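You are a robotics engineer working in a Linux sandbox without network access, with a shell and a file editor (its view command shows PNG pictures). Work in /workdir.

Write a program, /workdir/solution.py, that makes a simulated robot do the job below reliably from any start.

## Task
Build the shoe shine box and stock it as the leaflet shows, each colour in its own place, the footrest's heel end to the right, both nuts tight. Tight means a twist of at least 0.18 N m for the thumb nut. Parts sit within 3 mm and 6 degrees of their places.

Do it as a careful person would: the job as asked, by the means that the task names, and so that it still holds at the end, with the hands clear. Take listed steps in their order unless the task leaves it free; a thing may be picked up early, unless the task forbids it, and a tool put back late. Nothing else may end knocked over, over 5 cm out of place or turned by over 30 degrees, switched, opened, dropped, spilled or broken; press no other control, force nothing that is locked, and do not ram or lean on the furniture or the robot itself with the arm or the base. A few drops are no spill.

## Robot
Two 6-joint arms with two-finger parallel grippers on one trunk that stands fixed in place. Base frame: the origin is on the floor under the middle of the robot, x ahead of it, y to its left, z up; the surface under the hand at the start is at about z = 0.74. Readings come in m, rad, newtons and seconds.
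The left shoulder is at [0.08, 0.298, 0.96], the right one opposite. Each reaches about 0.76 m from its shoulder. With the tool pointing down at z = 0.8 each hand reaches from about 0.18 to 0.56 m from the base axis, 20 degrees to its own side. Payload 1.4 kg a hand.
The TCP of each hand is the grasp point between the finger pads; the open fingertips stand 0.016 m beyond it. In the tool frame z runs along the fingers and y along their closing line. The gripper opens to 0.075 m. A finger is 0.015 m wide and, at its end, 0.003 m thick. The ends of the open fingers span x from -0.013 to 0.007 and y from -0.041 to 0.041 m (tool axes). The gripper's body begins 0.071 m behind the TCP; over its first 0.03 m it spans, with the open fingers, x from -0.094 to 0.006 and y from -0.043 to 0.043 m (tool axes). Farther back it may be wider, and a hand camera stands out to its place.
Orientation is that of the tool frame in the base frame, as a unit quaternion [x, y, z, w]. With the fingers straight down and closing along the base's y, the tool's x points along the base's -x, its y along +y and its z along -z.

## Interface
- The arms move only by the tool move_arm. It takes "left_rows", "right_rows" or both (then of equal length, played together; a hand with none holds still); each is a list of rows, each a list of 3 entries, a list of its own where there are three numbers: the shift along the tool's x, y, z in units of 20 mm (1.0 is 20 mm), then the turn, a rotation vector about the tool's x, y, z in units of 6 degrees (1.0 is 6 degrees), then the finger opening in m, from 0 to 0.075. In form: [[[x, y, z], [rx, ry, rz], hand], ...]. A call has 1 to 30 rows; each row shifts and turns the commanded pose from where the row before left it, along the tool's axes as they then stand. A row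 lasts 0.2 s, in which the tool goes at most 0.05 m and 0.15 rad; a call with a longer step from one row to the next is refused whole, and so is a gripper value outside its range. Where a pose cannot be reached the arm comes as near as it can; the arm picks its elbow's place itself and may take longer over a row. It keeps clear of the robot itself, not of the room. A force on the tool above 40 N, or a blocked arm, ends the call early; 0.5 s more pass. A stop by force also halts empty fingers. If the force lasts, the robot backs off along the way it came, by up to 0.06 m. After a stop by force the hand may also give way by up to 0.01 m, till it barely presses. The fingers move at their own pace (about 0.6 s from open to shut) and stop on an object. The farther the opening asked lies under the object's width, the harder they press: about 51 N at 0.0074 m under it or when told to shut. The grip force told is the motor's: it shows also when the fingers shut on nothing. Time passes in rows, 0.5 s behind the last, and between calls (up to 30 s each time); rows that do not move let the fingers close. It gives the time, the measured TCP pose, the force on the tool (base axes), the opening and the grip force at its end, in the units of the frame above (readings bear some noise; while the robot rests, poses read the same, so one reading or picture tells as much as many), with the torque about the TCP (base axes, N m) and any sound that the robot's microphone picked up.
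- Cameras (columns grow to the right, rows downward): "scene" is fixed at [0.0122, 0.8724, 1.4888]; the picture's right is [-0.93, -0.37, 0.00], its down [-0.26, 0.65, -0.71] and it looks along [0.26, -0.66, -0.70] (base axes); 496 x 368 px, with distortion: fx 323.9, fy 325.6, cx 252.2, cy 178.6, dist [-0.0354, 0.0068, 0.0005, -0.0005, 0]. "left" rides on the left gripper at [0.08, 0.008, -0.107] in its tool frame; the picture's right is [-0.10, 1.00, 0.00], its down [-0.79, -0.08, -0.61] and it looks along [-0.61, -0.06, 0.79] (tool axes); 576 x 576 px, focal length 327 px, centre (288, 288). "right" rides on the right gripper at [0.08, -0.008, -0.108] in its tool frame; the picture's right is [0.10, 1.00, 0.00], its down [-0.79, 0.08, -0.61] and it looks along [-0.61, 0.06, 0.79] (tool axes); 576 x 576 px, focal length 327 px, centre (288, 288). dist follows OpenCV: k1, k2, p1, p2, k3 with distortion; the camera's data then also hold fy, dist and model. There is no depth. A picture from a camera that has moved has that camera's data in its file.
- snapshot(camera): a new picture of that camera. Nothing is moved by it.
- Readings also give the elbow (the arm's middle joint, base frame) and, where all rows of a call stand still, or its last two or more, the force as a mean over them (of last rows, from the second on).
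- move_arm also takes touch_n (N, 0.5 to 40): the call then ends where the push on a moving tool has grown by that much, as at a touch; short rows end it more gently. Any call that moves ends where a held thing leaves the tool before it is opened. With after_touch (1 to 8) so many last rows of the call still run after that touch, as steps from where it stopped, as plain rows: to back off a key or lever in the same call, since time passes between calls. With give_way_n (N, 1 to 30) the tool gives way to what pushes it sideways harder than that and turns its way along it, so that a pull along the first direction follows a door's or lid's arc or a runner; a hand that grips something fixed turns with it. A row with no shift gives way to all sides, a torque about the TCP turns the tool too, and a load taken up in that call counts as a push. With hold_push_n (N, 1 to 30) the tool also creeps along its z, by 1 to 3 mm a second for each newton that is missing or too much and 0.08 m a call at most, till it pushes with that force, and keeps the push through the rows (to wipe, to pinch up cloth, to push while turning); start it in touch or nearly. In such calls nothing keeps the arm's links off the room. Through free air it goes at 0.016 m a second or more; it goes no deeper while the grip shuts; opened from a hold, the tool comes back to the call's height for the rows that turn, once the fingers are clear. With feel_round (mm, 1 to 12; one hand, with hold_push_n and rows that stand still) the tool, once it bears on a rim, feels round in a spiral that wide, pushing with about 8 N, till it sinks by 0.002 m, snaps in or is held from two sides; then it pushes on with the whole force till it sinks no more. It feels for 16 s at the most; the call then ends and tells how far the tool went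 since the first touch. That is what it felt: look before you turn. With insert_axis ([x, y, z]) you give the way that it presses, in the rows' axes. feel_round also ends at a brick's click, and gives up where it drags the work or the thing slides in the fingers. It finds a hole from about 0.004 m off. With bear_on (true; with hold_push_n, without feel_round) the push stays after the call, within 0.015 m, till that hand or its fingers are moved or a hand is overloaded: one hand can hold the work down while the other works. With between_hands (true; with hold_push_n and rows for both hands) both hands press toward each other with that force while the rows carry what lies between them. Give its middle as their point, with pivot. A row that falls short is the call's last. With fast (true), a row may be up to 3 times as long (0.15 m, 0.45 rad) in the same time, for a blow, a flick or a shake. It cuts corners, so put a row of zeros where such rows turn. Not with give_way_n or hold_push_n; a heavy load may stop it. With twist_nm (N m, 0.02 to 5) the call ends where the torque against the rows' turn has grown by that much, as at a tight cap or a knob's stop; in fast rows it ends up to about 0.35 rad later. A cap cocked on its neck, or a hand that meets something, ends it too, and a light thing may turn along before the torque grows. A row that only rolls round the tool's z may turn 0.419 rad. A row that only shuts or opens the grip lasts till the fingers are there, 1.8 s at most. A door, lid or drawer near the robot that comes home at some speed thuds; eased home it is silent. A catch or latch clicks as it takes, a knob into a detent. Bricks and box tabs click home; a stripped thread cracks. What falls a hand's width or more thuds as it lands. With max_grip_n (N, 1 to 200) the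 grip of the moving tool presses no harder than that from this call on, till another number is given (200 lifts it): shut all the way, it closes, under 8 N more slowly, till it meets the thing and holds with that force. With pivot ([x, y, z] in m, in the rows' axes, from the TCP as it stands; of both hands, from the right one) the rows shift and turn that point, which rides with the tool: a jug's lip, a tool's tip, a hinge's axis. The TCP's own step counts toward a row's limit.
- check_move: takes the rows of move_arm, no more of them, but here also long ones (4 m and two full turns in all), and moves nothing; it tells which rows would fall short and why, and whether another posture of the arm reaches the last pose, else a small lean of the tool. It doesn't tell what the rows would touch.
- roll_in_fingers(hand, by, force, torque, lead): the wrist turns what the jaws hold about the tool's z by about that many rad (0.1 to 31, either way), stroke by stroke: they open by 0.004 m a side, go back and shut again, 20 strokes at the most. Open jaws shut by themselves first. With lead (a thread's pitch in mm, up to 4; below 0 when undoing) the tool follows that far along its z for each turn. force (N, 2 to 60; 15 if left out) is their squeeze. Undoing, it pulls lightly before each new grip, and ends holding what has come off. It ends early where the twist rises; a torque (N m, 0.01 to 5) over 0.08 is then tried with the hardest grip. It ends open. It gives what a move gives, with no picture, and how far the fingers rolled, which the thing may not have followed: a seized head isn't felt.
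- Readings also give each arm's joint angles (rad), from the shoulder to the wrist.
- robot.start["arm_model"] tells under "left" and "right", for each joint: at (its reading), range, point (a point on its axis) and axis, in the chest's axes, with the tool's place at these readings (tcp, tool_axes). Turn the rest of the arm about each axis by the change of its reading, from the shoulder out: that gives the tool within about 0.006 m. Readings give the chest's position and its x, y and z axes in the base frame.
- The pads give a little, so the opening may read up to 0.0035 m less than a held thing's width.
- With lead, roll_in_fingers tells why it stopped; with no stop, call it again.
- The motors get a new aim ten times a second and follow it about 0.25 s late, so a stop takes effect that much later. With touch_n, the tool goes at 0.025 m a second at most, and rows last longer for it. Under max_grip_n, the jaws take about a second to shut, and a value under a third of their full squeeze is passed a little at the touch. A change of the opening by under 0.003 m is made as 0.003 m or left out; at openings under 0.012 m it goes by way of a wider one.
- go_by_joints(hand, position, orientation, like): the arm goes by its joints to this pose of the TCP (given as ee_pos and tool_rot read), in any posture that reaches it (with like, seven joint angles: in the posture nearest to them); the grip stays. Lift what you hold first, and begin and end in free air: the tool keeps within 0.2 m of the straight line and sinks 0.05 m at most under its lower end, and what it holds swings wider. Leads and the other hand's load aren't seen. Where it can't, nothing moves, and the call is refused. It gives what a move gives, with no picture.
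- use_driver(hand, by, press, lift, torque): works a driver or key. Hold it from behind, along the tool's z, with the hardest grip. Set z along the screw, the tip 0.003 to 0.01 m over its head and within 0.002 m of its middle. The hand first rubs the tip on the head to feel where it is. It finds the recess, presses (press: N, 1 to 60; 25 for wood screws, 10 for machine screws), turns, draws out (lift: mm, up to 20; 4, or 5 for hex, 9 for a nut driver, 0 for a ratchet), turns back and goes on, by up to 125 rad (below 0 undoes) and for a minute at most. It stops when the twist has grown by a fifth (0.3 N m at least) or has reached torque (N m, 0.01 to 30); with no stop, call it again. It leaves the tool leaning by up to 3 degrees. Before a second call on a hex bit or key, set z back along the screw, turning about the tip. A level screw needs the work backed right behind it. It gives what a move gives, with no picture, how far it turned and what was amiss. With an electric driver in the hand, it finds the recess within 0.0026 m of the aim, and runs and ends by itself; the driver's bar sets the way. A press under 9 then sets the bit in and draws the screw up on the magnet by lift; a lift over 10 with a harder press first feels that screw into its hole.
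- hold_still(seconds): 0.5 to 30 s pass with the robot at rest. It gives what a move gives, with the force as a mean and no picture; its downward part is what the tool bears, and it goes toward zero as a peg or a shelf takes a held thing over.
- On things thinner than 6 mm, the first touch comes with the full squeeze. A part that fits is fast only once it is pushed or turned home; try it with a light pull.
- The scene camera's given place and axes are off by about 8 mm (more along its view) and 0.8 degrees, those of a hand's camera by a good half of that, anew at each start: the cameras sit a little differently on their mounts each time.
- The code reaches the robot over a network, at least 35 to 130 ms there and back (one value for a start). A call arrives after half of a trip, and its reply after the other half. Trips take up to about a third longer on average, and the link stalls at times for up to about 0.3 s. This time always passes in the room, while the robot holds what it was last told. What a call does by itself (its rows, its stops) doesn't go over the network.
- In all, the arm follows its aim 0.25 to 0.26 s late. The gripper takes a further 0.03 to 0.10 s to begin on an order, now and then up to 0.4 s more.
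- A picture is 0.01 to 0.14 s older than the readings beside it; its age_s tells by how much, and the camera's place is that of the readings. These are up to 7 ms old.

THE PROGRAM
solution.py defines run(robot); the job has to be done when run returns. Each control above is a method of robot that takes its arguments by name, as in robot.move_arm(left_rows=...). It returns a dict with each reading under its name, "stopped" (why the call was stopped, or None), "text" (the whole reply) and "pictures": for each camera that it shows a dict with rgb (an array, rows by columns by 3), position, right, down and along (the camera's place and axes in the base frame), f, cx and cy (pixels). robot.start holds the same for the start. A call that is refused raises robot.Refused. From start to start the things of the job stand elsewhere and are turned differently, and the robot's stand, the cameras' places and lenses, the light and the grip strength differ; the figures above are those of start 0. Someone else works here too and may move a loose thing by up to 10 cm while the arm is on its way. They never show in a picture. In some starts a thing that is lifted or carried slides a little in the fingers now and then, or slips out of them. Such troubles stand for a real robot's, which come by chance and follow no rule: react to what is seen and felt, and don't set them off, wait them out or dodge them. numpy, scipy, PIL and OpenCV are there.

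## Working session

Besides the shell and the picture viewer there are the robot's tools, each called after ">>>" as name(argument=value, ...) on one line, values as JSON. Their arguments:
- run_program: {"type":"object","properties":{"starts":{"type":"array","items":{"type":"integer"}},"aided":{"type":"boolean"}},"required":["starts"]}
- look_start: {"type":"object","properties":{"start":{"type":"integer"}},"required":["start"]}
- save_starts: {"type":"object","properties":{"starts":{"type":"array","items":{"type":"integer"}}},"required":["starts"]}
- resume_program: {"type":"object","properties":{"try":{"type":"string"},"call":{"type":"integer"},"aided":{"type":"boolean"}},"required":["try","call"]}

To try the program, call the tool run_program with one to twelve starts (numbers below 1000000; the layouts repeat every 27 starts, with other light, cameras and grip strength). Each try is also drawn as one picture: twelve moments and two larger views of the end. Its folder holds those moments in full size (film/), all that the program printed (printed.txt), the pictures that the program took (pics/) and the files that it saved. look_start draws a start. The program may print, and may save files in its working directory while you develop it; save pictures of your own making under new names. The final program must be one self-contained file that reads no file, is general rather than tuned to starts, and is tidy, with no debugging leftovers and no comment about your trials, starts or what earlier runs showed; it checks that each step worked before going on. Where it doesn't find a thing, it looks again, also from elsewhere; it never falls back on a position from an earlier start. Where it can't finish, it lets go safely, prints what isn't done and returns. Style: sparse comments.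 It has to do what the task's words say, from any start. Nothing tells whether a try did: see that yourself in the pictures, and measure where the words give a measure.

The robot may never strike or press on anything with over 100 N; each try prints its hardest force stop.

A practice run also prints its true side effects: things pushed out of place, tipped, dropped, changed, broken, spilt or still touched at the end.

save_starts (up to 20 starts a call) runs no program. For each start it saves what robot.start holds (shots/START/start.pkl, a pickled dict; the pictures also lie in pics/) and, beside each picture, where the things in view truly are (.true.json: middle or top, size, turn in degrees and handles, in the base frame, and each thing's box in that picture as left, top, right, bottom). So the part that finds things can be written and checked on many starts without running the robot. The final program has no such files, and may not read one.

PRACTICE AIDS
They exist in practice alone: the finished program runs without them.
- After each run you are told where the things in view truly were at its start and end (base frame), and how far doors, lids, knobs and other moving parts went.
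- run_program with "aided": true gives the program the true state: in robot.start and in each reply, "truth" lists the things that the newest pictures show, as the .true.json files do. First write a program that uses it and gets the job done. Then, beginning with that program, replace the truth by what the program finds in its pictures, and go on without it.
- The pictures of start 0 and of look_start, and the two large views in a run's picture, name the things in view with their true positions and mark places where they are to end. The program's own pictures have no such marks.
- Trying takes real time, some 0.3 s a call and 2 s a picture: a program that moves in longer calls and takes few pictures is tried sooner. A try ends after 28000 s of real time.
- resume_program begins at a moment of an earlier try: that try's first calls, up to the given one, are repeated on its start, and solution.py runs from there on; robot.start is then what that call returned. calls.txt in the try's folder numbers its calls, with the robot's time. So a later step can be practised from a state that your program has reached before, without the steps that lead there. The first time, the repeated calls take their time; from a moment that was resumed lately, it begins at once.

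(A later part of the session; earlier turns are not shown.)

View /workdir/runs/031_start94/film.png

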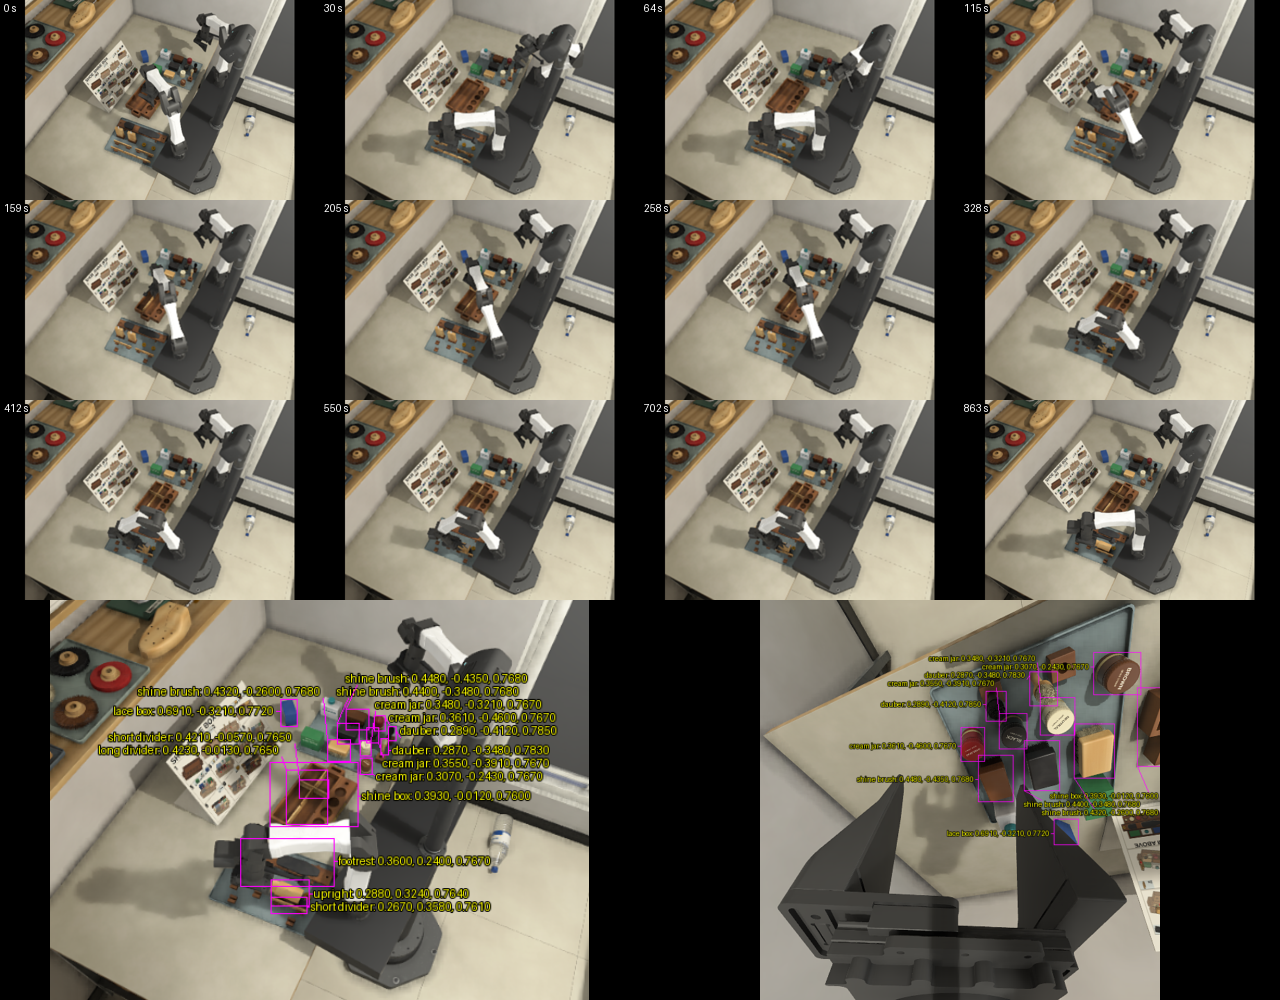

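```bash
cd /workdir; ls runs/031_start94 | head -30; grep -n "" runs/031_start94/log.txt | sed -n 1,140p | cut -c1-220
```

```text
box.pk
calls.txt
film
film.png
log.txt
pics
printed.txt
s130.pk
s75.pk
seek148.pk
seek166.pk
seek184.pk
seek201.pk
seek218.pk
seek235.pk
seek253.pk
seek270.pk
seek288.pk
seek306.pk
seek324.pk
seek342.pk
seek359.pk
seek377.pk
seek394.pk
solution.py
states.pk
1:[3] glide ["right", null, 0.0, [-601.9, -85.4, 167.7, 1355.8, 29.9, -255.0], [47.5, -163.2, -63.8, 107.0, 39.8, 392.3], [0.8, 4.3, -2.8, 2.1, -2.9, 2.6], [0.0, 0.0, 0.0, 0.0, 0.0, 0.0], [5.3, 13.5, 8.0, 6.0, 6.7, 6.6],
2:[4] glide ["left", null, 0.0, [-1172.7, -372.1, 391.1, 1229.0, 558.4, -1031.0], [-578.5, -715.6, 508.3, -83.3, 567.8, -443.5], [-0.6, 10.1, -6.1, 5.7, 3.4, 0.1], [0.0, 0.0, 0.0, 0.0, 0.0, 0.0], [5.3, 13.5, 8.0, 6.0, 6.
3:[6] glide ["left", null, 0.033, [550.6, 26.3, 332.6, 1177.2, -635.5, 1513.2], [1717.3, 398.0, -61.8, -52.7, -1181.1, 2543.5], [-0.4, -0.5, -3.5, 1.8, 2.5, 2.1], [-0.1, 1.0, -0.7, 0.7, 0.4, 0.0], [5.3, 13.0, 7.6, 5.7, 6
4:[8] glide ["left", null, 0.014, [-195.6, 520.0, -333.6, 1379.2, -4.1, 1637.0], [-742.5, 498.2, -667.6, 200.5, 629.9, 126.3], [-1.8, 2.2, -1.2, -0.1, 5.3, 2.4], [-0.1, 0.9, -1.1, 0.9, 0.7, 0.3], [5.3, 13.0, 7.8, 5.5, 6.
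5:[11] glide ["left", null, 0.12, [-277.1, 543.5, -388.6, 1348.9, 201.6, -1279.0], [-84.3, 18.0, -47.9, -28.8, 206.4, -2918.8], [-2.6, -5.1, 7.3, -0.3, 2.1, -5.5], [-0.3, 1.2, -1.3, 0.9, 1.3, 0.6], [5.4, 13.1, 7.9, 5.5, 
6:[13] glide ["left", null, 0.122, [607.2, -85.5, 168.1, 1363.3, -29.7, 250.0], [882.8, -623.5, 553.7, 8.2, -227.7, 1534.1], [2.4, 6.7, -2.7, -5.5, -0.9, 7.4], [-0.6, 0.5, -0.4, 0.9, 1.6, -0.1], [5.6, 12.8, 7.5, 5.6, 7.2
7:[14] glide ["right", null, -0.007, [344.5, -787.0, 602.5, 1121.3, -6.7, 10.1], [936.3, -700.3, 434.6, -234.9, -28.5, 256.3], [-10.1, 4.8, -0.7, -5.1, 5.5, -8.8], [0.1, 0.5, -0.3, 0.3, -0.4, 0.3], [5.3, 13.2, 8.2, 6.1, 
8:[16] glide ["right", null, 0.137, [1134.8, 246.0, 80.7, 1183.4, -627.8, 1458.9], [796.0, 1029.4, -517.6, 54.8, -620.4, 1458.1], [5.9, -6.6, 3.7, -0.9, -3.4, 9.6], [-0.9, 1.1, -0.4, -0.4, 0.3, -0.6], [4.9, 13.0, 8.1, 6.
9:[18] glide ["right", null, 0.335, [-266.6, 227.8, 94.4, 1175.6, 626.9, -1463.1], [-1397.5, -6.0, 3.9, -0.8, 1247.9, -2924.8], [-1.3, 10.0, -9.7, 5.9, 4.4, -5.4], [-0.2, 0.3, 0.0, -0.5, -0.1, 0.3], [5.2, 12.6, 7.9, 6.4,
10:[20] glide ["right", null, 0.561, [-875.9, -403.4, 672.1, 1368.5, 627.0, -1702.9], [-614.2, -624.5, 577.2, 194.5, 2.6, -245.0], [-5.0, 9.1, -0.6, 4.3, 2.4, -5.0], [-0.3, 0.3, 0.0, -0.5, 0.4, -0.3], [5.3, 12.6, 7.9, 6.
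11:[21] box right q 0.40 n 754 [477.7  -5.6 724.9] 90.2
12:[21] box right q 0.73 n 753 [463.8 -12.1 738.5] -89.7
13:[21] box right q 0.59 n 753 [453.2  -3.5 726.7] 90.6
14:[21] box right q 0.92 n 752 [453.1  -3.9 727.2] -89.4
15:[21] track right hand q 0.82 n 71 s 1 [-0.4  3.3  1.8  2.8 -1.1  0.8]
16:[21] track right box q 0.94 n 720 s 0 [ 6.1  5.1  4.6  9.5  4.7 -5.7]
17:[21] track right hand q 0.86 n 71 s 1 [-0.  -0.  -0.   0.7 -2.8 -0.3]
18:[21] track right box q 0.79 n 649 s 1 [ 1.5  5.6 -0.5 -1.1 -2.8 -0.9]
19:[21] track right hand q 0.86 n 71 s 0 [-0.  -0.   0.  -0.6 -0.1  0.6]
20:[21] track right box q 0.85 n 753 s 5 [-2.8  0.2 -1.8  0.9 14.5  0.4]
21:[21] track right hand q 0.86 n 71 s 0 [-0.  -0.  -0.  -0.2 -0.4  0.4]
22:[21] track right box q 0.92 n 752 s 4 [-3.5 -2.6 -6.  -7.4 10.5 -0.4]
23:[21] track left hand q 0.85 n 75 s 1 [ 1.9 -3.8 -3.7 -0.6 -0.6 -4.6]
24:[21] track left box q 0.88 n 652 s 3 [ 26.5  14.8  14.3  14.  -74.3  28.8]
25:[21] track left hand q 0.85 n 75 s 1 [ 0.1  0.1 -0.1  0.4  0.6 -3.4]
26:[21] track left box q 0.91 n 750 s 8 [ -6.6 -29.   13.3 -53.5  -9.4   2.6]
27:[21] track left hand q 0.86 n 75 s 0 [ 0.1 -0.  -0.1 -0.1  0.3 -1.1]
28:[21] track left box q 0.92 n 378 s 4 [ 1.6  0.5 -1.3  0.1  0.4  5.2]
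29:[21] track left hand q 0.88 n 75 s 0 [ 0.   0.  -0.   0.3 -0.   0.7]
30:[21] track left box q 0.90 n 174 s 1 [-0.2 -0.4  0.9 -1.3 -1.  -0.7]
31:[21] tray q 0.73 n 243 [331.7 322.3 739.7] 10.4
32:[21] tray q 0.65 n 182 [339.7 320.1 739.6] 10.2
33:[21] tray q 0.52 n 254 [331.7 322.1 740.9] 10.4
34:[21] tray q 0.48 n 232 [252.3 307.9 739.4] 10.4
35:[21] tray q 0.36 n 204 [247.5 307.4 739.8] 10.6
36:[21] tray q 0.44 n 132 [255.6 305.6 739.9] 10.3
37:[21] tray q 0.26 n 298 [341.2 257.6 742.9] 2.4
38:[21] tray q 0.25 n 189 [327.5 308.8 737.5] 1.8
39:[21] tray q 0.46 n 242 [326.  294.1 745. ] -0.4
40:[21] tray q 0.73 n 169 [ 428.3 -347.3  740.8] 5.9
41:[21] tray q 0.59 n 118 [ 442.7 -341.2  743.8] 4.9
42:[21] tray q 0.89 n 79 [ 425.4 -347.   742. ] 5.9
43:[21] tray q 0.39 n 192 [ 424.7 -321.3  740.7] 4.6
44:[21] tray q 0.36 n 82 [ 419.5 -310.   740.4] 5.6
45:[21] tray q 0.53 n 75 [ 420.8 -274.2  741.9] 7.1
46:[21] tray q 0.33 n 170 [ 488.8 -377.9  736.9] -23.6
47:[21] tray q 0.36 n 147 [ 476.  -409.8  737.2] -26.5
48:[21] tray q 0.29 n 97 [ 490.2 -411.2  742.8] -16.7
49:[22] glide ["right", null, 0.406, [-384.0, 44.6, 283.9, 1257.1, 8.7, -1620.0], [486.1, 450.4, -386.5, -112.2, -609.1, 82.6], [-0.8, -3.8, 0.3, -0.6, 2.6, 2.3], [-0.9, 1.3, -0.0, 0.0, 0.4, -0.9], [5.6, 12.1, 7.9, 6.6, 
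50:[25] glide ["right", null, 0.411, [-483.0, 40.0, 284.3, 1255.1, 15.8, 1567.0], [-96.3, -2.9, 0.0, -0.4, 2.7, 3188.2], [-2.0, 0.7, -0.2, 1.3, -1.4, 1.4], [-1.0, 0.8, -0.0, -0.0, 0.7, -0.7], [5.5, 11.8, 7.8, 6.7, 6.5, 7
51:[27] glide ["right", null, 0.409, [165.2, 334.8, -86.1, 1441.8, -392.6, 1819.1], [645.4, 300.8, -375.4, 187.3, -406.4, 252.3], [2.1, 2.1, -5.5, 0.7, -3.2, 0.2], [-1.3, 0.8, -0.0, -0.0, 0.7, -0.5], [5.7, 11.8, 7.8, 6.7
52:[29] glide ["right", null, 0.563, [1086.8, -408.0, 680.3, 1381.1, -618.4, 1663.0], [926.2, -744.8, 764.1, -51.5, -222.1, -137.2], [4.6, 7.3, -1.1, 8.9, 2.5, 16.6], [-1.0, 1.1, -0.7, 0.1, 0.4, -0.5], [5.8, 12.0, 8.2, 6
53:[31] glide ["right", null, 0.432, [-614.1, -69.6, 156.9, 1387.3, 27.7, -255.1], [-1699.5, 340.8, -527.8, 3.8, 643.6, -1922.5], [-3.8, -2.6, -5.8, -2.3, 3.8, -4.5], [-0.5, 1.9, -0.8, 1.0, 0.7, 0.5], [6.1, 11.5, 8.1, 6.
54:[32] glide ["left", null, -0.024, [654.2, -244.1, 513.4, 1197.3, -25.6, 314.0], [44.9, -152.4, 336.5, -161.9, 5.0, 61.8], [-2.2, 5.9, -7.7, 5.2, 3.3, -2.2], [-0.3, 1.4, -0.7, 0.9, 1.5, 0.8], [5.7, 12.4, 7.3, 5.6, 7.3,
55:[34] glide ["left", null, 0.193, [-349.6, -277.8, 532.0, 1207.6, -25.3, -740.2], [-1002.1, -32.1, 20.1, 13.9, 3.1, -1054.4], [-0.5, 1.7, 1.8, 4.9, 3.1, -1.7], [-0.6, 2.1, -1.7, 1.5, 1.5, 0.5], [5.6, 12.1, 6.9, 5.2, 7.
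56:[36] glide ["left", null, 0.092, [-894.1, -403.0, 591.9, 1300.6, 188.1, -1743.9], [-538.4, -122.1, 61.1, 94.5, 210.6, -996.1], [6.1, 3.6, 1.4, 2.7, -1.1, 7.6], [-0.7, 2.3, -1.5, 2.1, 1.5, 0.3], [5.6, 12.0, 7.0, 5.5, 7
57:[38] glide ["left", null, -0.141, [-1310.1, -435.8, 616.1, 1242.7, 400.0, -1497.0], [-413.6, -33.4, 30.7, -62.2, 207.7, 245.3], [2.0, -0.4, 6.6, -3.9, -2.7, 0.0], [0.1, 2.7, -1.3, 2.4, 1.3, 1.2], [5.2, 11.7, 7.0, 5.7,
58:[39] track right hand q 0.82 n 71 s 0 [-0.   0.1  0.   0.2  1.9  0.3]
59:[39] track right box q 0.94 n 720 s 0 [ 0.5  0.2 -0.  -0.2 -0.8 -0.5]
60:[39] track right hand q 0.86 n 71 s 1 [-0.  -0.  -0.   0.3 -1.8 -0. ]
61:[39] track right box q 0.79 n 649 s 1 [ 0.5 -0.6  0.2 -1.  -2.2 -0.5]
62:[39] track right hand q 0.86 n 71 s 0 [-0.  -0.   0.  -0.5 -0.2  0.5]
63:[39] track right box q 0.85 n 753 s 1 [-0.6 -0.9  0.   0.1  2.6  0.4]
64:[39] track right hand q 0.86 n 71 s 0 [-0.  -0.  -0.  -0.3 -0.2  0.3]
65:[39] track right box q 0.92 n 752 s 1 [-0.1 -0.9 -0.8 -1.9  0.9 -0.5]
66:[39] track right hand q 0.87 n 71 s 0 [-0.   0.  -0.  -0.2 -0.   0.2]
67:[39] track right box q 0.87 n 360 s 14 [ 1.9 -2.4  0.8 -0.6 -2.4 -5.1]
68:[39] track right hand q 0.83 n 71 s 0 [-0.  -0.  -0.  -0.1 -0.  -0.3]
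69:[39] track right box q 0.96 n 146 s 0 [-0.2  0.4  0.1  0.6  0.4  0.1]
70:[39] track left hand q 0.86 n 75 s 0 [-0.   0.   0.   0.4 -0.8  1.1]
71:[39] track left box q 0.88 n 654 s 0 [-0.8 -0.6  0.4 -0.7  0.7 -3.4]
72:[39] track left hand q 0.84 n 75 s 0 [ 0.   0.  -0.  -0.  -0.1 -0.2]
73:[39] track left box q 0.91 n 750 s 2 [-0.4 -1.2 -1.  -3.2  1.   1.2]
74:[39] track left hand q 0.85 n 75 s 0 [-0.   0.  -0.   0.  -0.   0.3]
75:[39] track left box q 0.89 n 642 s 3 [ 1.3  0.5  1.1 -0.9 -3.6  1.8]
76:[39] track left hand q 0.82 n 75 s 0 [ 0.1  0.  -0.   0.3 -0.1  0.7]
77:[39] track left box q 0.91 n 353 s 3 [-0.1  1.7 -0.9  2.5  0.9  1.1]
78:[39] track left hand q 0.83 n 75 s 0 [-0.1  0.   0.   0.1  0.1  0. ]
79:[39] track left box q 0.89 n 286 s 7 [-1.4  1.2 -1.7  1.8  3.4  0.8]
80:[39] track left hand q 0.87 n 75 s 0 [ 0.   0.  -0.   0.   0.  -0.5]
81:[39] track left box q 0.93 n 377 s 1 [ 0.5  0.3  0.1 -0.8  0.2  1.8]
82:[39] track left hand q 0.88 n 75 s 0 [ 0.   0.  -0.   0.1 -0.1  0.3]
83:[39] track left box q 0.90 n 174 s 2 [-0.8 -0.1  0.5 -0.3  0.6 -0.9]
84:[39] track left hand q 0.86 n 75 s 0 [ 0.   0.   0.   0.1 -0.1  0.1]
85:[39] track left box q 0.92 n 166 s 1 [ 0.3 -0.1  0.5 -0.3 -1.  -0.6]
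86:[39] track right hand q 0.86 n 71 s 0 [ 0.  -0.   0.  -0.   0.1  0.1]
87:[39] track right hand q 0.88 n 71 s 0 [-0.   0.  -0.  -0.1  0.1  0.2]
88:[39] tray q 0.73 n 243 [332.1 322.6 740. ] 10.4
89:[39] tray q 0.66 n 180 [331.5 322.7 741.7] 10.1
90:[39] tray q 0.82 n 215 [332.3 322.1 740.8] 10.3
91:[39] tray q 0.29 n 314 [416.  337.9 740.2] 9.9
92:[39] tray q 0.41 n 252 [392.8 334.8 737.7] 9.7
93:[39] tray q 0.45 n 210 [412.1 337.2 740.1] 10.4
94:[39] tray q 0.35 n 304 [340.  252.6 736.1] 10.1
95:[39] tray q 0.28 n 206 [334.4 310.2 736.9] 2.3
96:[39] tray q 0.44 n 237 [331.8 305.8 743.5] 3.1
97:[39] tray q 0.67 n 157 [ 421.8 -339.9  738.5] 7.4
98:[39] tray q 0.76 n 188 [ 425.8 -339.9  740. ] 7.1
99:[39] tray q 0.72 n 167 [ 424.9 -339.9  740.6] 7.1
100:[39] tray q 0.44 n 188 [ 456.6 -336.1  739.1] 7.0
101:[39] tray q 0.50 n 198 [ 458.4 -335.8  740.5] 7.0
102:[39] tray q 0.52 n 156 [ 422.7 -337.5  740.4] 7.2
103:[39] tray q 0.42 n 183 [ 338.8 -351.7  739.1] 7.8
104:[39] tray q 0.36 n 151 [ 336.2 -349.2  741.7] 6.7
105:[39] tray q 0.49 n 140 [ 376.8 -348.   736.6] 7.0
106:[39] track left hand q 0.86 n 75 s 0 [ 0.   0.   0.   0.1 -0.1  0. ]
107:[39] track left box q 0.93 n 166 s 0 [ 0.1 -0.1  0.2 -0.2 -0.5 -0.6]
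108:[39] track left parts tray q 0.78 n 216 s 2 [-0.2 -0.   0.5 -0.5  0.2 -0.2]
109:[39] track right hand q 0.83 n 71 s 0 [-0.  -0.  -0.  -0.1 -0.  -0.2]
110:[39] track right box q 0.96 n 146 s 0 [-0.1  0.2  0.   0.3  0.2 -0. ]
111:[39] track right stock tray q 0.75 n 188 s 1 [-0.2  0.2  0.3 -0.3 -0.8  0. ]
112:[39] track right hand q 0.81 n 71 s 0 [-0.  -0.  -0.  -0.   0.  -0.1]
113:[39] track right box q 0.94 n 719 s 0 [ 0.1 -0.  -0.2 -0.2 -0.2  0.7]
114:[39] track right parts tray q 0.56 n 226 s 1 [-0.2  0.2  0.4  0.6  0.2 -0.1]
115:[39] track right stock tray q 0.52 n 58 s 3 [-0.3  0.1 -0.4  0.5 -0.2  1.1]
116:[39] track left hand q 0.86 n 75 s 0 [-0.   0.   0.   0.1 -0.   0.1]
117:[39] track left box q 0.88 n 658 s 1 [ 0.1 -0.2  0.2  0.5 -0.9 -1. ]
118:[39] track left parts tray q 0.63 n 181 s 2 [ 0.2  0.3  0.2  0.4 -0.8  0.6]
119:[39] track left stock tray q 0.65 n 156 s 0 [ 0.3  0.   0.1 -0.1 -0.1  0.3]
120:[39] track right hand q 0.87 n 71 s 0 [-0.  -0.   0.  -0.1 -0.1  0.2]
121:[39] track right box q 0.85 n 753 s 2 [-0.5  0.9 -0.1  1.2  1.1  1.3]
122:[39] track right stock tray q 0.63 n 103 s 2 [ 0.5 -0.   0.2 -0.1  0.2  0.9]
123:[39] track right hand q 0.86 n 71 s 0 [-0.  -0.  -0.   0.1 -0.2  0.1]
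124:[39] track right box q 0.79 n 647 s 0 [-0.1  0.2  0.  -0.2 -0.6  0.5]
125:[39] track right parts tray q 0.52 n 132 s 0 [-0.2 -0.1 -0.1 -0.2 -0.1  0.3]
126:[39] track right stock tray q 0.72 n 167 s 1 [-0.1 -0.3  0.3 -0.3 -0.2 -0. ]
127:[39] track left hand q 0.84 n 75 s 0 [-0.  -0.  -0.   0.1 -0.  -0. ]
128:[39] track left box q 0.91 n 750 s 1 [-0.4 -0.5 -0.3 -0.6  1.1 -0.4]
129:[39] track left parts tray q 0.67 n 217 s 0 [ 0.2 -0.  -0.1  0.  -0.1 -0.8]
130:[39] track left stock tray q 0.56 n 56 s 7 [ 0.1  0.4 -0.7  0.3  0.1  0.4]
131:[39] track left hand q 0.85 n 75 s 0 [-0.  -0.   0.   0.   0.   0.1]
132:[39] track left box q 0.89 n 646 s 3 [ 0.8 -0.6  1.1 -1.9 -2.   0.7]
133:[39] track left parts tray q 0.56 n 133 s 0 [-0.   0.   0.  -0.   0.2 -0.3]
134:[39] track left stock tray q 0.47 n 31 s 0 [ 0.1  0.   0.1 -0.  -0.3  0.1]
135:[39] track right hand q 0.86 n 71 s 0 [-0.  -0.  -0.  -0.1 -0.   0.1]
136:[39] track right box q 0.92 n 752 s 1 [-0.4 -0.1 -0.5 -0.9  0.7  0.5]
137:[39] track right parts tray q 0.57 n 142 s 0 [ 0.   0.1  0.1 -0.1  0.2 -0.2]
138:[39] track right stock tray q 0.81 n 80 s 8 [-0.  -0.5  0.6 -0.8 -1.1 -0.1]
139:[39] track left hand q 0.87 n 75 s 0 [ 0.   0.  -0.   0.  -0.  -0.2]
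140:[39] track left box q 0.93 n 377 s 1 [ 0.4  0.1 -0.  -0.4  0.1  1.5]
```

```bash
cd /workdir; cat src/h_job.py
```

```text
# ---------------------------------------------------------------- handling

def patch(pose, x0, x1, y0, y1, step=0.05):
    return apply(pose, np.array([(x, y, 0.03) for x in np.arange(x0, x1 + 0.001, step) for y in np.arange(y0, y1 + 0.001, step)]))


class Handler(Planner):
    def go(self, arm, path, pace, **options):
        stopped = arm.glide(path, pace, **options)
        if stopped:
            raise Trouble(f'the {arm.name} arm was stopped: {stopped}')

    def travel(self, arm, angles, opening=None, wary=()):
        self.go(arm, self.route(arm, angles, max(arm.gap, opening or 0), wary), 0.034, opening=opening)

    def slide(self, arm, *poses, pace=0.02, **options):
        self.go(arm, arm.line(*poses), pace, **options)

    def rise(self, arm, height):
        self.slide(arm, arm.tool_at(self.lifted(arm, arm.angles, height)), pace=0.025)

    def park(self, arm):
        home = arm.solve(tool_down(0.25, 0.44 * arm.side, 1.02, 20 * arm.side, 8))[0]
        if np.abs(home - arm.angles).max() > 0.1:
            self.travel(arm, home)

    def overlook(self, arm, points, views, count, near=0.33):
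        self.park(self.other(arm))
        for _ in range(count):
            self.travel(arm, self.lookout(arm, points, views, near), None if arm.held else OPEN)
            views.append(self.picture(arm))
            for thing in [self.box] + self.trays if self.surveyed else ():
                self.track(views[-1], thing)

    def survey(self):
        views = []
        for arm in self.arms:
            arm.anchor()
            self.belief.reset(arm.hand.span, spread(0.2, 0.2, 0.05, 0.05))
        for _ in range(3):
            for arm in self.arms:
                own = [v for v in views if v.arm is arm]
                self.overlook(arm, patch(flat(0, 0.1 * arm.side, TABLE), 0.3, 0.65, -0.3, 0.3), own, 4, 0.5)
                arm.white = table_colour(own)
                views += own[-4:]
            if self.find_box(views):
                self.revisit(views, [self.box])
                if self.find_trays(views):
                    break
        else:
            raise Trouble('the box and the trays were not found')
        for arm, tray in zip(self.arms[::-1], self.trays[::-1]):
            self.overlook(arm, patch(tray.pose, -0.2, 0.3, -0.15, 0.15), views, 4)
        self.calibrate(views)
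        for _ in range(3):
            self.find_parts(views)
            for arm in self.arms if any(p.local is None for p in self.parts) else ():
                self.overlook(arm, patch(self.aisle, -0.15, 0.35, *sorted((0, 0.6 * arm.side))), views, 3)
        self.surveyed = True
        return views

    def find_parts(self, views):
        missing = [p for p in self.parts if p.local is None]
        for part in missing * 2:
            if part.local is None:
                self.find(part, views, (self.aisle, -0.19, 0.42, -0.65, 0.65))
        for kind in {'brush', 'jar'} & {p.kind for p in missing}:
            self.tell_colours(kind, views)

    def lose(self, part):
        part.last, part.seat = apply(part.pose, part.shape.middle), None
        if part.holder:
            part.holder.held = None
        part.parent = part.local = None

    def seek(self, part):
        """Look for a part around where it last was, farther and farther out."""
        around, views = self.aisle[:3, 3] if part.last is None else part.last, []
        arms = sorted(self.arms, key=lambda arm: norm(around - arm.stand[:3, 3]))
        for reach, count in ((0.05, 1), (0.09, 2), (0.2, 2), (0.3, 2)):
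            for arm in arms[:count]:
                self.overlook(arm, patch(flat(*around[:2], TABLE), *(-1.6 * reach, 1.6 * reach) * 2, 0.4 * reach), views, 4 - count // 2, 0.24)
            found = self.find(part, views, (frame(around), *(-0.07 - 2 * reach, 0.07 + 2 * reach) * 2), around, reach)
            save(f'seek{CALLS[0]}', (self, views, part))
            if found:
                return
        raise Lost(f'the {part.name} was not found')

    def seek_box(self):
        views = []
        for arm in self.arms * 2:
            self.overlook(arm, patch(self.box.pose, -0.2, 0.2, -0.15, 0.15), views, 2, 0.4)
            if self.track(views[-1], self.box, 0.65, spread(4, 0, 0, 2)) or (self.find_box(views) and self.track(views[-1], self.box)):
                return
        raise Lost('the box was not found')

    def approach(self, arm, part, tool, opening):
        """Go above the tool's pose and look at the part from there; tells how far above."""
        self.park(self.other(arm))
        top = apply(part.pose, part.shape.skin)[:, 2].max()
        hover = max(0.04, top - tool[2, 3] + 0.035)
        zone = make_zone(round(100 + part.shape.reach / MM), round((top - TABLE) / MM - 10)), flat(*part.pose[:2, 3], TABLE)
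        self.travel(arm, self.lifted(arm, arm.solve(tool)[0], hover), opening, [zone])
        view = self.picture(arm)
        for thing in self.trays + [self.box] * (part is not self.box):
            self.track(view, thing)
        if not self.track(view, part, 0.5, part.doubt(6, 1, 1 if part.upright else 4, 5) + part.lengthwise(part.pose)):
            self.seek_box() if part is self.box else self.lose(part)
            raise Trouble(f'the {part.name} is not where it was')
        return hover

    def push(self, part, arm, tools, poses):
        hover = self.approach(arm, part, tools[0], 0)
        moved = flat(*part.pose[:2, 3], 0, offset(part.pose, poses[0])[5]) @ flat(*-poses[0, :2, 3], 0)
        self.slide(arm, raised(moved @ tools[0], 0.6 * hover), moved @ tools[0])
        log('at push', offset(arm.pose, moved @ tools[0]) * 1e3, part.pose[:3, 3] * 1e3, yaw_of(part.pose) / DEG)
        self.slide(arm, *moved @ tools[1:], moved @ tools[-2], pace=0.008, learn=False)
        self.put(part, moved @ poses[-1], part.doubt(5, 0.5, 0.5, 6))
        self.rise(arm, hover)
        self.see_landed(self.picture(arm), part, moved @ poses)
        log('pushed', part.local is not None and offset(part.pose, moved @ poses[-1]) * 1e3)

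    def grasp(self, arm, part, grasp, width, skew=(0, 0)):
        opening = opening_for(width, PICK_GAP, skew)
        hover = self.approach(arm, part, skewed(part.pose @ grasp, *skew), opening)
        tool = skewed(part.pose @ grasp, *skew)
        shallow = apply(tool, TIP * EZ)[2] - self.ground(tool[:2, 3]) < 0.002 and part.kind != 'nut'
        self.slide(arm, raised(tool, 0.6 * hover), raised(tool, -0.002 * shallow))
        miss = offset(arm.pose, tool)
        log('at grasp', part.name, miss * 1e3)
        if 0.003 < norm(miss[:3]) < 0.008 or (part.kind == 'nut' and norm(miss[:3]) > 0.002):
            self.slide(arm, raised(tool, 0.006), tool, pace=0.008)
            log('again', offset(arm.pose, tool) * 1e3)
        if norm(offset(arm.pose, tool)[:3]) < 0.008:
            arm.grip(0, max_grip_n=part.squeeze)
        log('gripped', arm.gap * 1e3, arm.squeeze, offset(arm.pose, tool) * 1e3)
        if arm.opening or not -min(0.005, width / 2) < arm.gap - width < 0.005:
            arm.anchor()
            arm.grip(opening)
            self.rise(arm, hover)
            self.seek_box() if part is self.box else self.lose(part)
            raise Trouble(f'the {part.name} was missed')

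    def move_box(self):
        """Slide the box to where both arms reach it."""
        goal, (grasps, widths, _) = self.box_berth(), self.box.usual
        d = offset(goal, self.box.pose)
        log('box off', d * 1e3)
        if norm(d[:3]) < 0.012 and abs(d[5]) < 4 * DEG:
            self.berth = self.box.pose
            return True
        path, free = self.box_path(goal, self.floor_plan(self.box, *self.cargo, front=BRINK))
        arm, k, count = self.box_grip(path)
        log('path', len(path), free * 1e3, arm.name, k // 14, k % 14, count)
        self.grasp(arm, self.box, grasps[k], widths[k])
        if norm(offset(path[0], self.box.pose)[:3]) < 0.015:
            hold = inv(self.box.pose) @ arm.pose
            stopped = arm.glide(arm.solve(path[1:count] @ hold)[0], 0.016, learn=False)
            aim = end = path[count - 1] @ hold
            for _ in range(3):
                d = offset(end, arm.pose) * (1, 1, 0, 0, 0, 1)
                log('dragged', offset(end, arm.pose) * 1e3, arm.force)
                if stopped or norm(d[:3]) > 0.04 or (norm(d[:3]) < 0.004 and abs(d[5]) < 1.5 * DEG):
                    break
                aim = nudged(aim, d)
                stopped = arm.glide(arm.line(aim), 0.016, learn=False)
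            arm.anchor()
            pose = arm.pose @ inv(hold)
            self.put(self.box, flat(*pose[:2, 3], TABLE, yaw_of(pose)), spread(6, 0, 0, 3))
        arm.grip(widths[k] + PICK_GAP)
        self.rise(arm, 0.07)
        if not self.track(self.picture(arm), self.box, slack=spread(15, 0, 0, 8)):
            self.seek_box()

    def take_hold(self, arm, part, grasp, scale):
        slip = offset(inv(arm.pose) @ part.pose @ grasp, np.eye(4)) * (1, 0, 1, 0, 1, 0)
        self.put(part, arm.pose @ nudged(np.eye(4), slip) @ inv(grasp), np.zeros((6, 6)), arm)
        arm.held, part.seat, part.holds, part.unsure = part, None, [part.local], False
        self.loosen_in_hand(part, scale)

    def pick(self, part, leg):
        self.grasp(leg.arm, part, leg.grasp, leg.width, leg.skew)
        self.take_hold(leg.arm, part, leg.grasp, 2 if any(leg.skew) or not part.upright else 1)
        self.rise(leg.arm, 0.04)
        self.follow(self.picture(leg.arm), part)
        log('in hand', offset(part.local @ leg.grasp, np.eye(4)) * 1e3)

    def loosen_in_hand(self, part, scale):
        M = moved_to(part.local[:3, 3], PAD * EZ)
        self.belief.widen(part.span, M @ np.diag([1.2 * MM, 0.3 * MM, 1.2 * MM, 0.4 * DEG, 1.5 * DEG, 0.5 * DEG]) ** 2 @ M.T * scale ** 2)

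    def follow(self, view, part):
        """Fit a held part, which may have slid or swung in the fingers; tells whether it fits, or None if it is hidden."""
        arm = part.holder
        if arm.gap < 0.002:
            raise Trouble(f'the {part.name} slipped out')
        tool, own, holds = arm.pose, view.arm is arm, part.holds + [part.local]
        pads, across = apply(tool, PAD * EZ), tool[:3, 1]

        def handicap(pose):
            slips = [offset(pose @ inv(hold) @ frame(PAD * EZ), tool @ frame(PAD * EZ)) for hold in holds]
            return min(15 * max(norm(d[:3]) - 0.009, 0) + max(norm(d[3:]) - 0.1, 0.25 * norm(d[3:])) for d in slips)

        down, leans = across * across[2] - EZ, (0, -4, 4, -8, 8) if part.kind == 'dauber' else (0,)
        starts = [frame(pads + down * sink, turn((across * swing + cross(across, down) * lean) * DEG)) @ frame(-pads) @ part.pose
                  for sink in (0, 0.007, 0.014) for swing in (-18, -9, 0, 9, 18) for lean in leans[:1 if sink else 5]]
        starts += [tool @ hold for hold in part.holds]
        M = moved_to(part.pose[:3, 3], pads) @ np.kron(np.eye(2), tool[:3, :3])
        S = M @ np.diag([3.5 * MM, 0.4 * MM, 3.5 * MM, 1 * DEG, 4 * DEG, 1 * DEG]) ** 2 @ M.T
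        # A hand's own camera sees a divider edge on.
        moved = not (own and part.kind in DIVIDERS) and self.refit(view, part, starts, S, handicap)
        fits = self.track(view, part, 0.4)
        part.holds, part.unsure = holds if moved else part.holds, own and (part.unsure or moved or fits is False)
        return fits

    def observe(self, arm, mates=(), strained=False, across=False):
        """Look at the held part and the box; tells whether the box is where it was."""
        view, part = self.picture(arm, strained), arm.held
        seen = self.track(view, self.box, 0.45, spread(2, 0, 0, 1))
        for thing in self.trays + list(mates):
            self.track(view, thing)
        fits = self.follow(view, part)
        if seen is not False and (across or part.unsure) and not self.look_across(part, mates) and fits is False:
            part.local = part.holds[0]
            raise Trouble(f'the {part.name} has shifted in the fingers')
        return seen

    def side_view(self, arm, part, face):
        self.travel(arm, self.lookout(arm, apply(part.pose, part.shape.skin[:30]), [], 0.16, face), OPEN)
        return self.picture(arm)

    def look_across(self, part, mates):
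        """Let the other hand's camera tell what the holder's hardly can: how far off the part is, and how it is tilted."""
        arm, fits = self.other(part.holder), None
        with suppress(Trouble):
            view = self.side_view(arm, part, part.holder.pose[:3, 1])
            if self.track(view, self.box, 0.45) is not False:
                for thing in self.trays + list(mates):
                    self.track(view, thing)
                fits = self.follow(view, part)
        self.park(arm)
        return fits

    def see_landed(self, view, part, landings):
        """See whether the part stayed where it was let go, or sank to one of the landings."""
        before = part.pose
        if self.track(view, self.box, 0.45, spread(2, 0, 0, 1)) is False and part.parent is self.box:
            return self.seek_box()
        for tray in self.trays:
            self.track(view, tray)
        self.refit(view, part, part.pose @ inv(before) @ landings, part.doubt(1, 1, 1, 1))
        if self.track(view, part, 0.5, part.doubt(3, 3, 2, 3)) is False:
            self.lose(part)

    def release(self, part, base, landings):
        arm, drop = part.holder, landings[0][2, 3] - part.pose[2, 3]
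        down = abs(drop) < 0.0045
        self.put(part, raised(part.pose, drop * down), part.doubt(1.5, 0.6 if down else 1.5, 1.5, 1.5), base)
        arm.held, bodies, width = None, self.obstacles(arm, part), arm.gap
        gaps = [g for g in (0.02, 0.014, 0.01) if self.clearance(arm, arm.angles[None], bodies, min(width + g, OPEN))[0] > 0.0012]
        arm.grip(width + (gaps + [FREE_GAP])[0])
        self.rise(arm, max(0.035, apply(part.pose, part.shape.skin)[:, 2].max() - arm.pose[2, 3] + 0.03))
        self.see_landed(self.picture(arm), part, landings)
        if part.kind in DIVIDERS and part.parent is self.box:
            self.loosen(part, spread(0.3, 1, 0.5, 0))
            self.see_landed(self.side_view(arm, part, part.pose[:3, 1]), part, landings)

    def put_down(self, part, spot):
        arm = part.holder
        self.travel(arm, self.lifted(arm, arm.solve(raised(spot, 0.005) @ inv(part.local))[0], 0.028))
        try:
            self.observe(arm)
        except Trouble:
            if arm.gap < 0.002:
                raise
        self.slide(arm, raised(spot, 0.008) @ inv(part.local), raised(spot, -0.003) @ inv(part.local), pace=0.008)
        arm.anchor()
        self.release(part, None, [spot])

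    def hand_over(self, part, leg):
        giver, (_, taker, grasp, width) = leg.arm, leg.taker[:4]
        self.travel(giver, giver.solve(leg.spot @ leg.grasp)[0])
        self.follow(self.picture(giver), part)
        self.travel(taker, taker.solve(part.pose @ grasp @ frame(-0.04 * EZ))[0], width + PICK_GAP)
        if self.track(self.picture(taker), part, 0.45, part.doubt(3, 3, 2, 2)) is False or giver.gap < 0.002:
            raise Trouble(f'the {part.name} is not where it should be held')
        self.slide(taker, part.pose @ grasp @ frame(-0.025 * EZ), part.pose @ grasp, pace=0.012)
        log('taking', offset(taker.pose, part.pose @ grasp) * 1e3)
        taker.grip(0, max_grip_n=part.squeeze)
        log('taken', taker.gap * 1e3, giver.gap * 1e3)
        if not -min(0.005, width / 2) < taker.gap - width < 0.005:
            taker.grip(width + PICK_GAP)
            self.slide(taker, taker.pose @ frame(-0.04 * EZ))
            raise Trouble(f'the {part.name} was missed')
        self.take_hold(taker, part, grasp, 2.5)
        giver.held = None
        giver.grip(giver.gap + 0.008)
        self.slide(giver, giver.pose @ frame(-0.04 * EZ), pace=0.012)
        self.park(giver)
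        self.follow(self.picture(taker), part)

    def regain(self):
        """After trouble: stop pushing, see what is still held and get clear."""
        for arm in self.arms:
            arm.anchor()
            if arm.held and arm.gap < 0.002:
                self.lose(arm.held)
            if not arm.held and not arm.opening:
                arm.grip(arm.gap + PICK_GAP)
            if self.clearance(arm, arm.angles[None], self.obstacles(arm))[0] < 0.012:
                arm.glide(arm.line(arm.tool_at(self.lifted(arm, arm.angles, 0.045))), 0.015)
```

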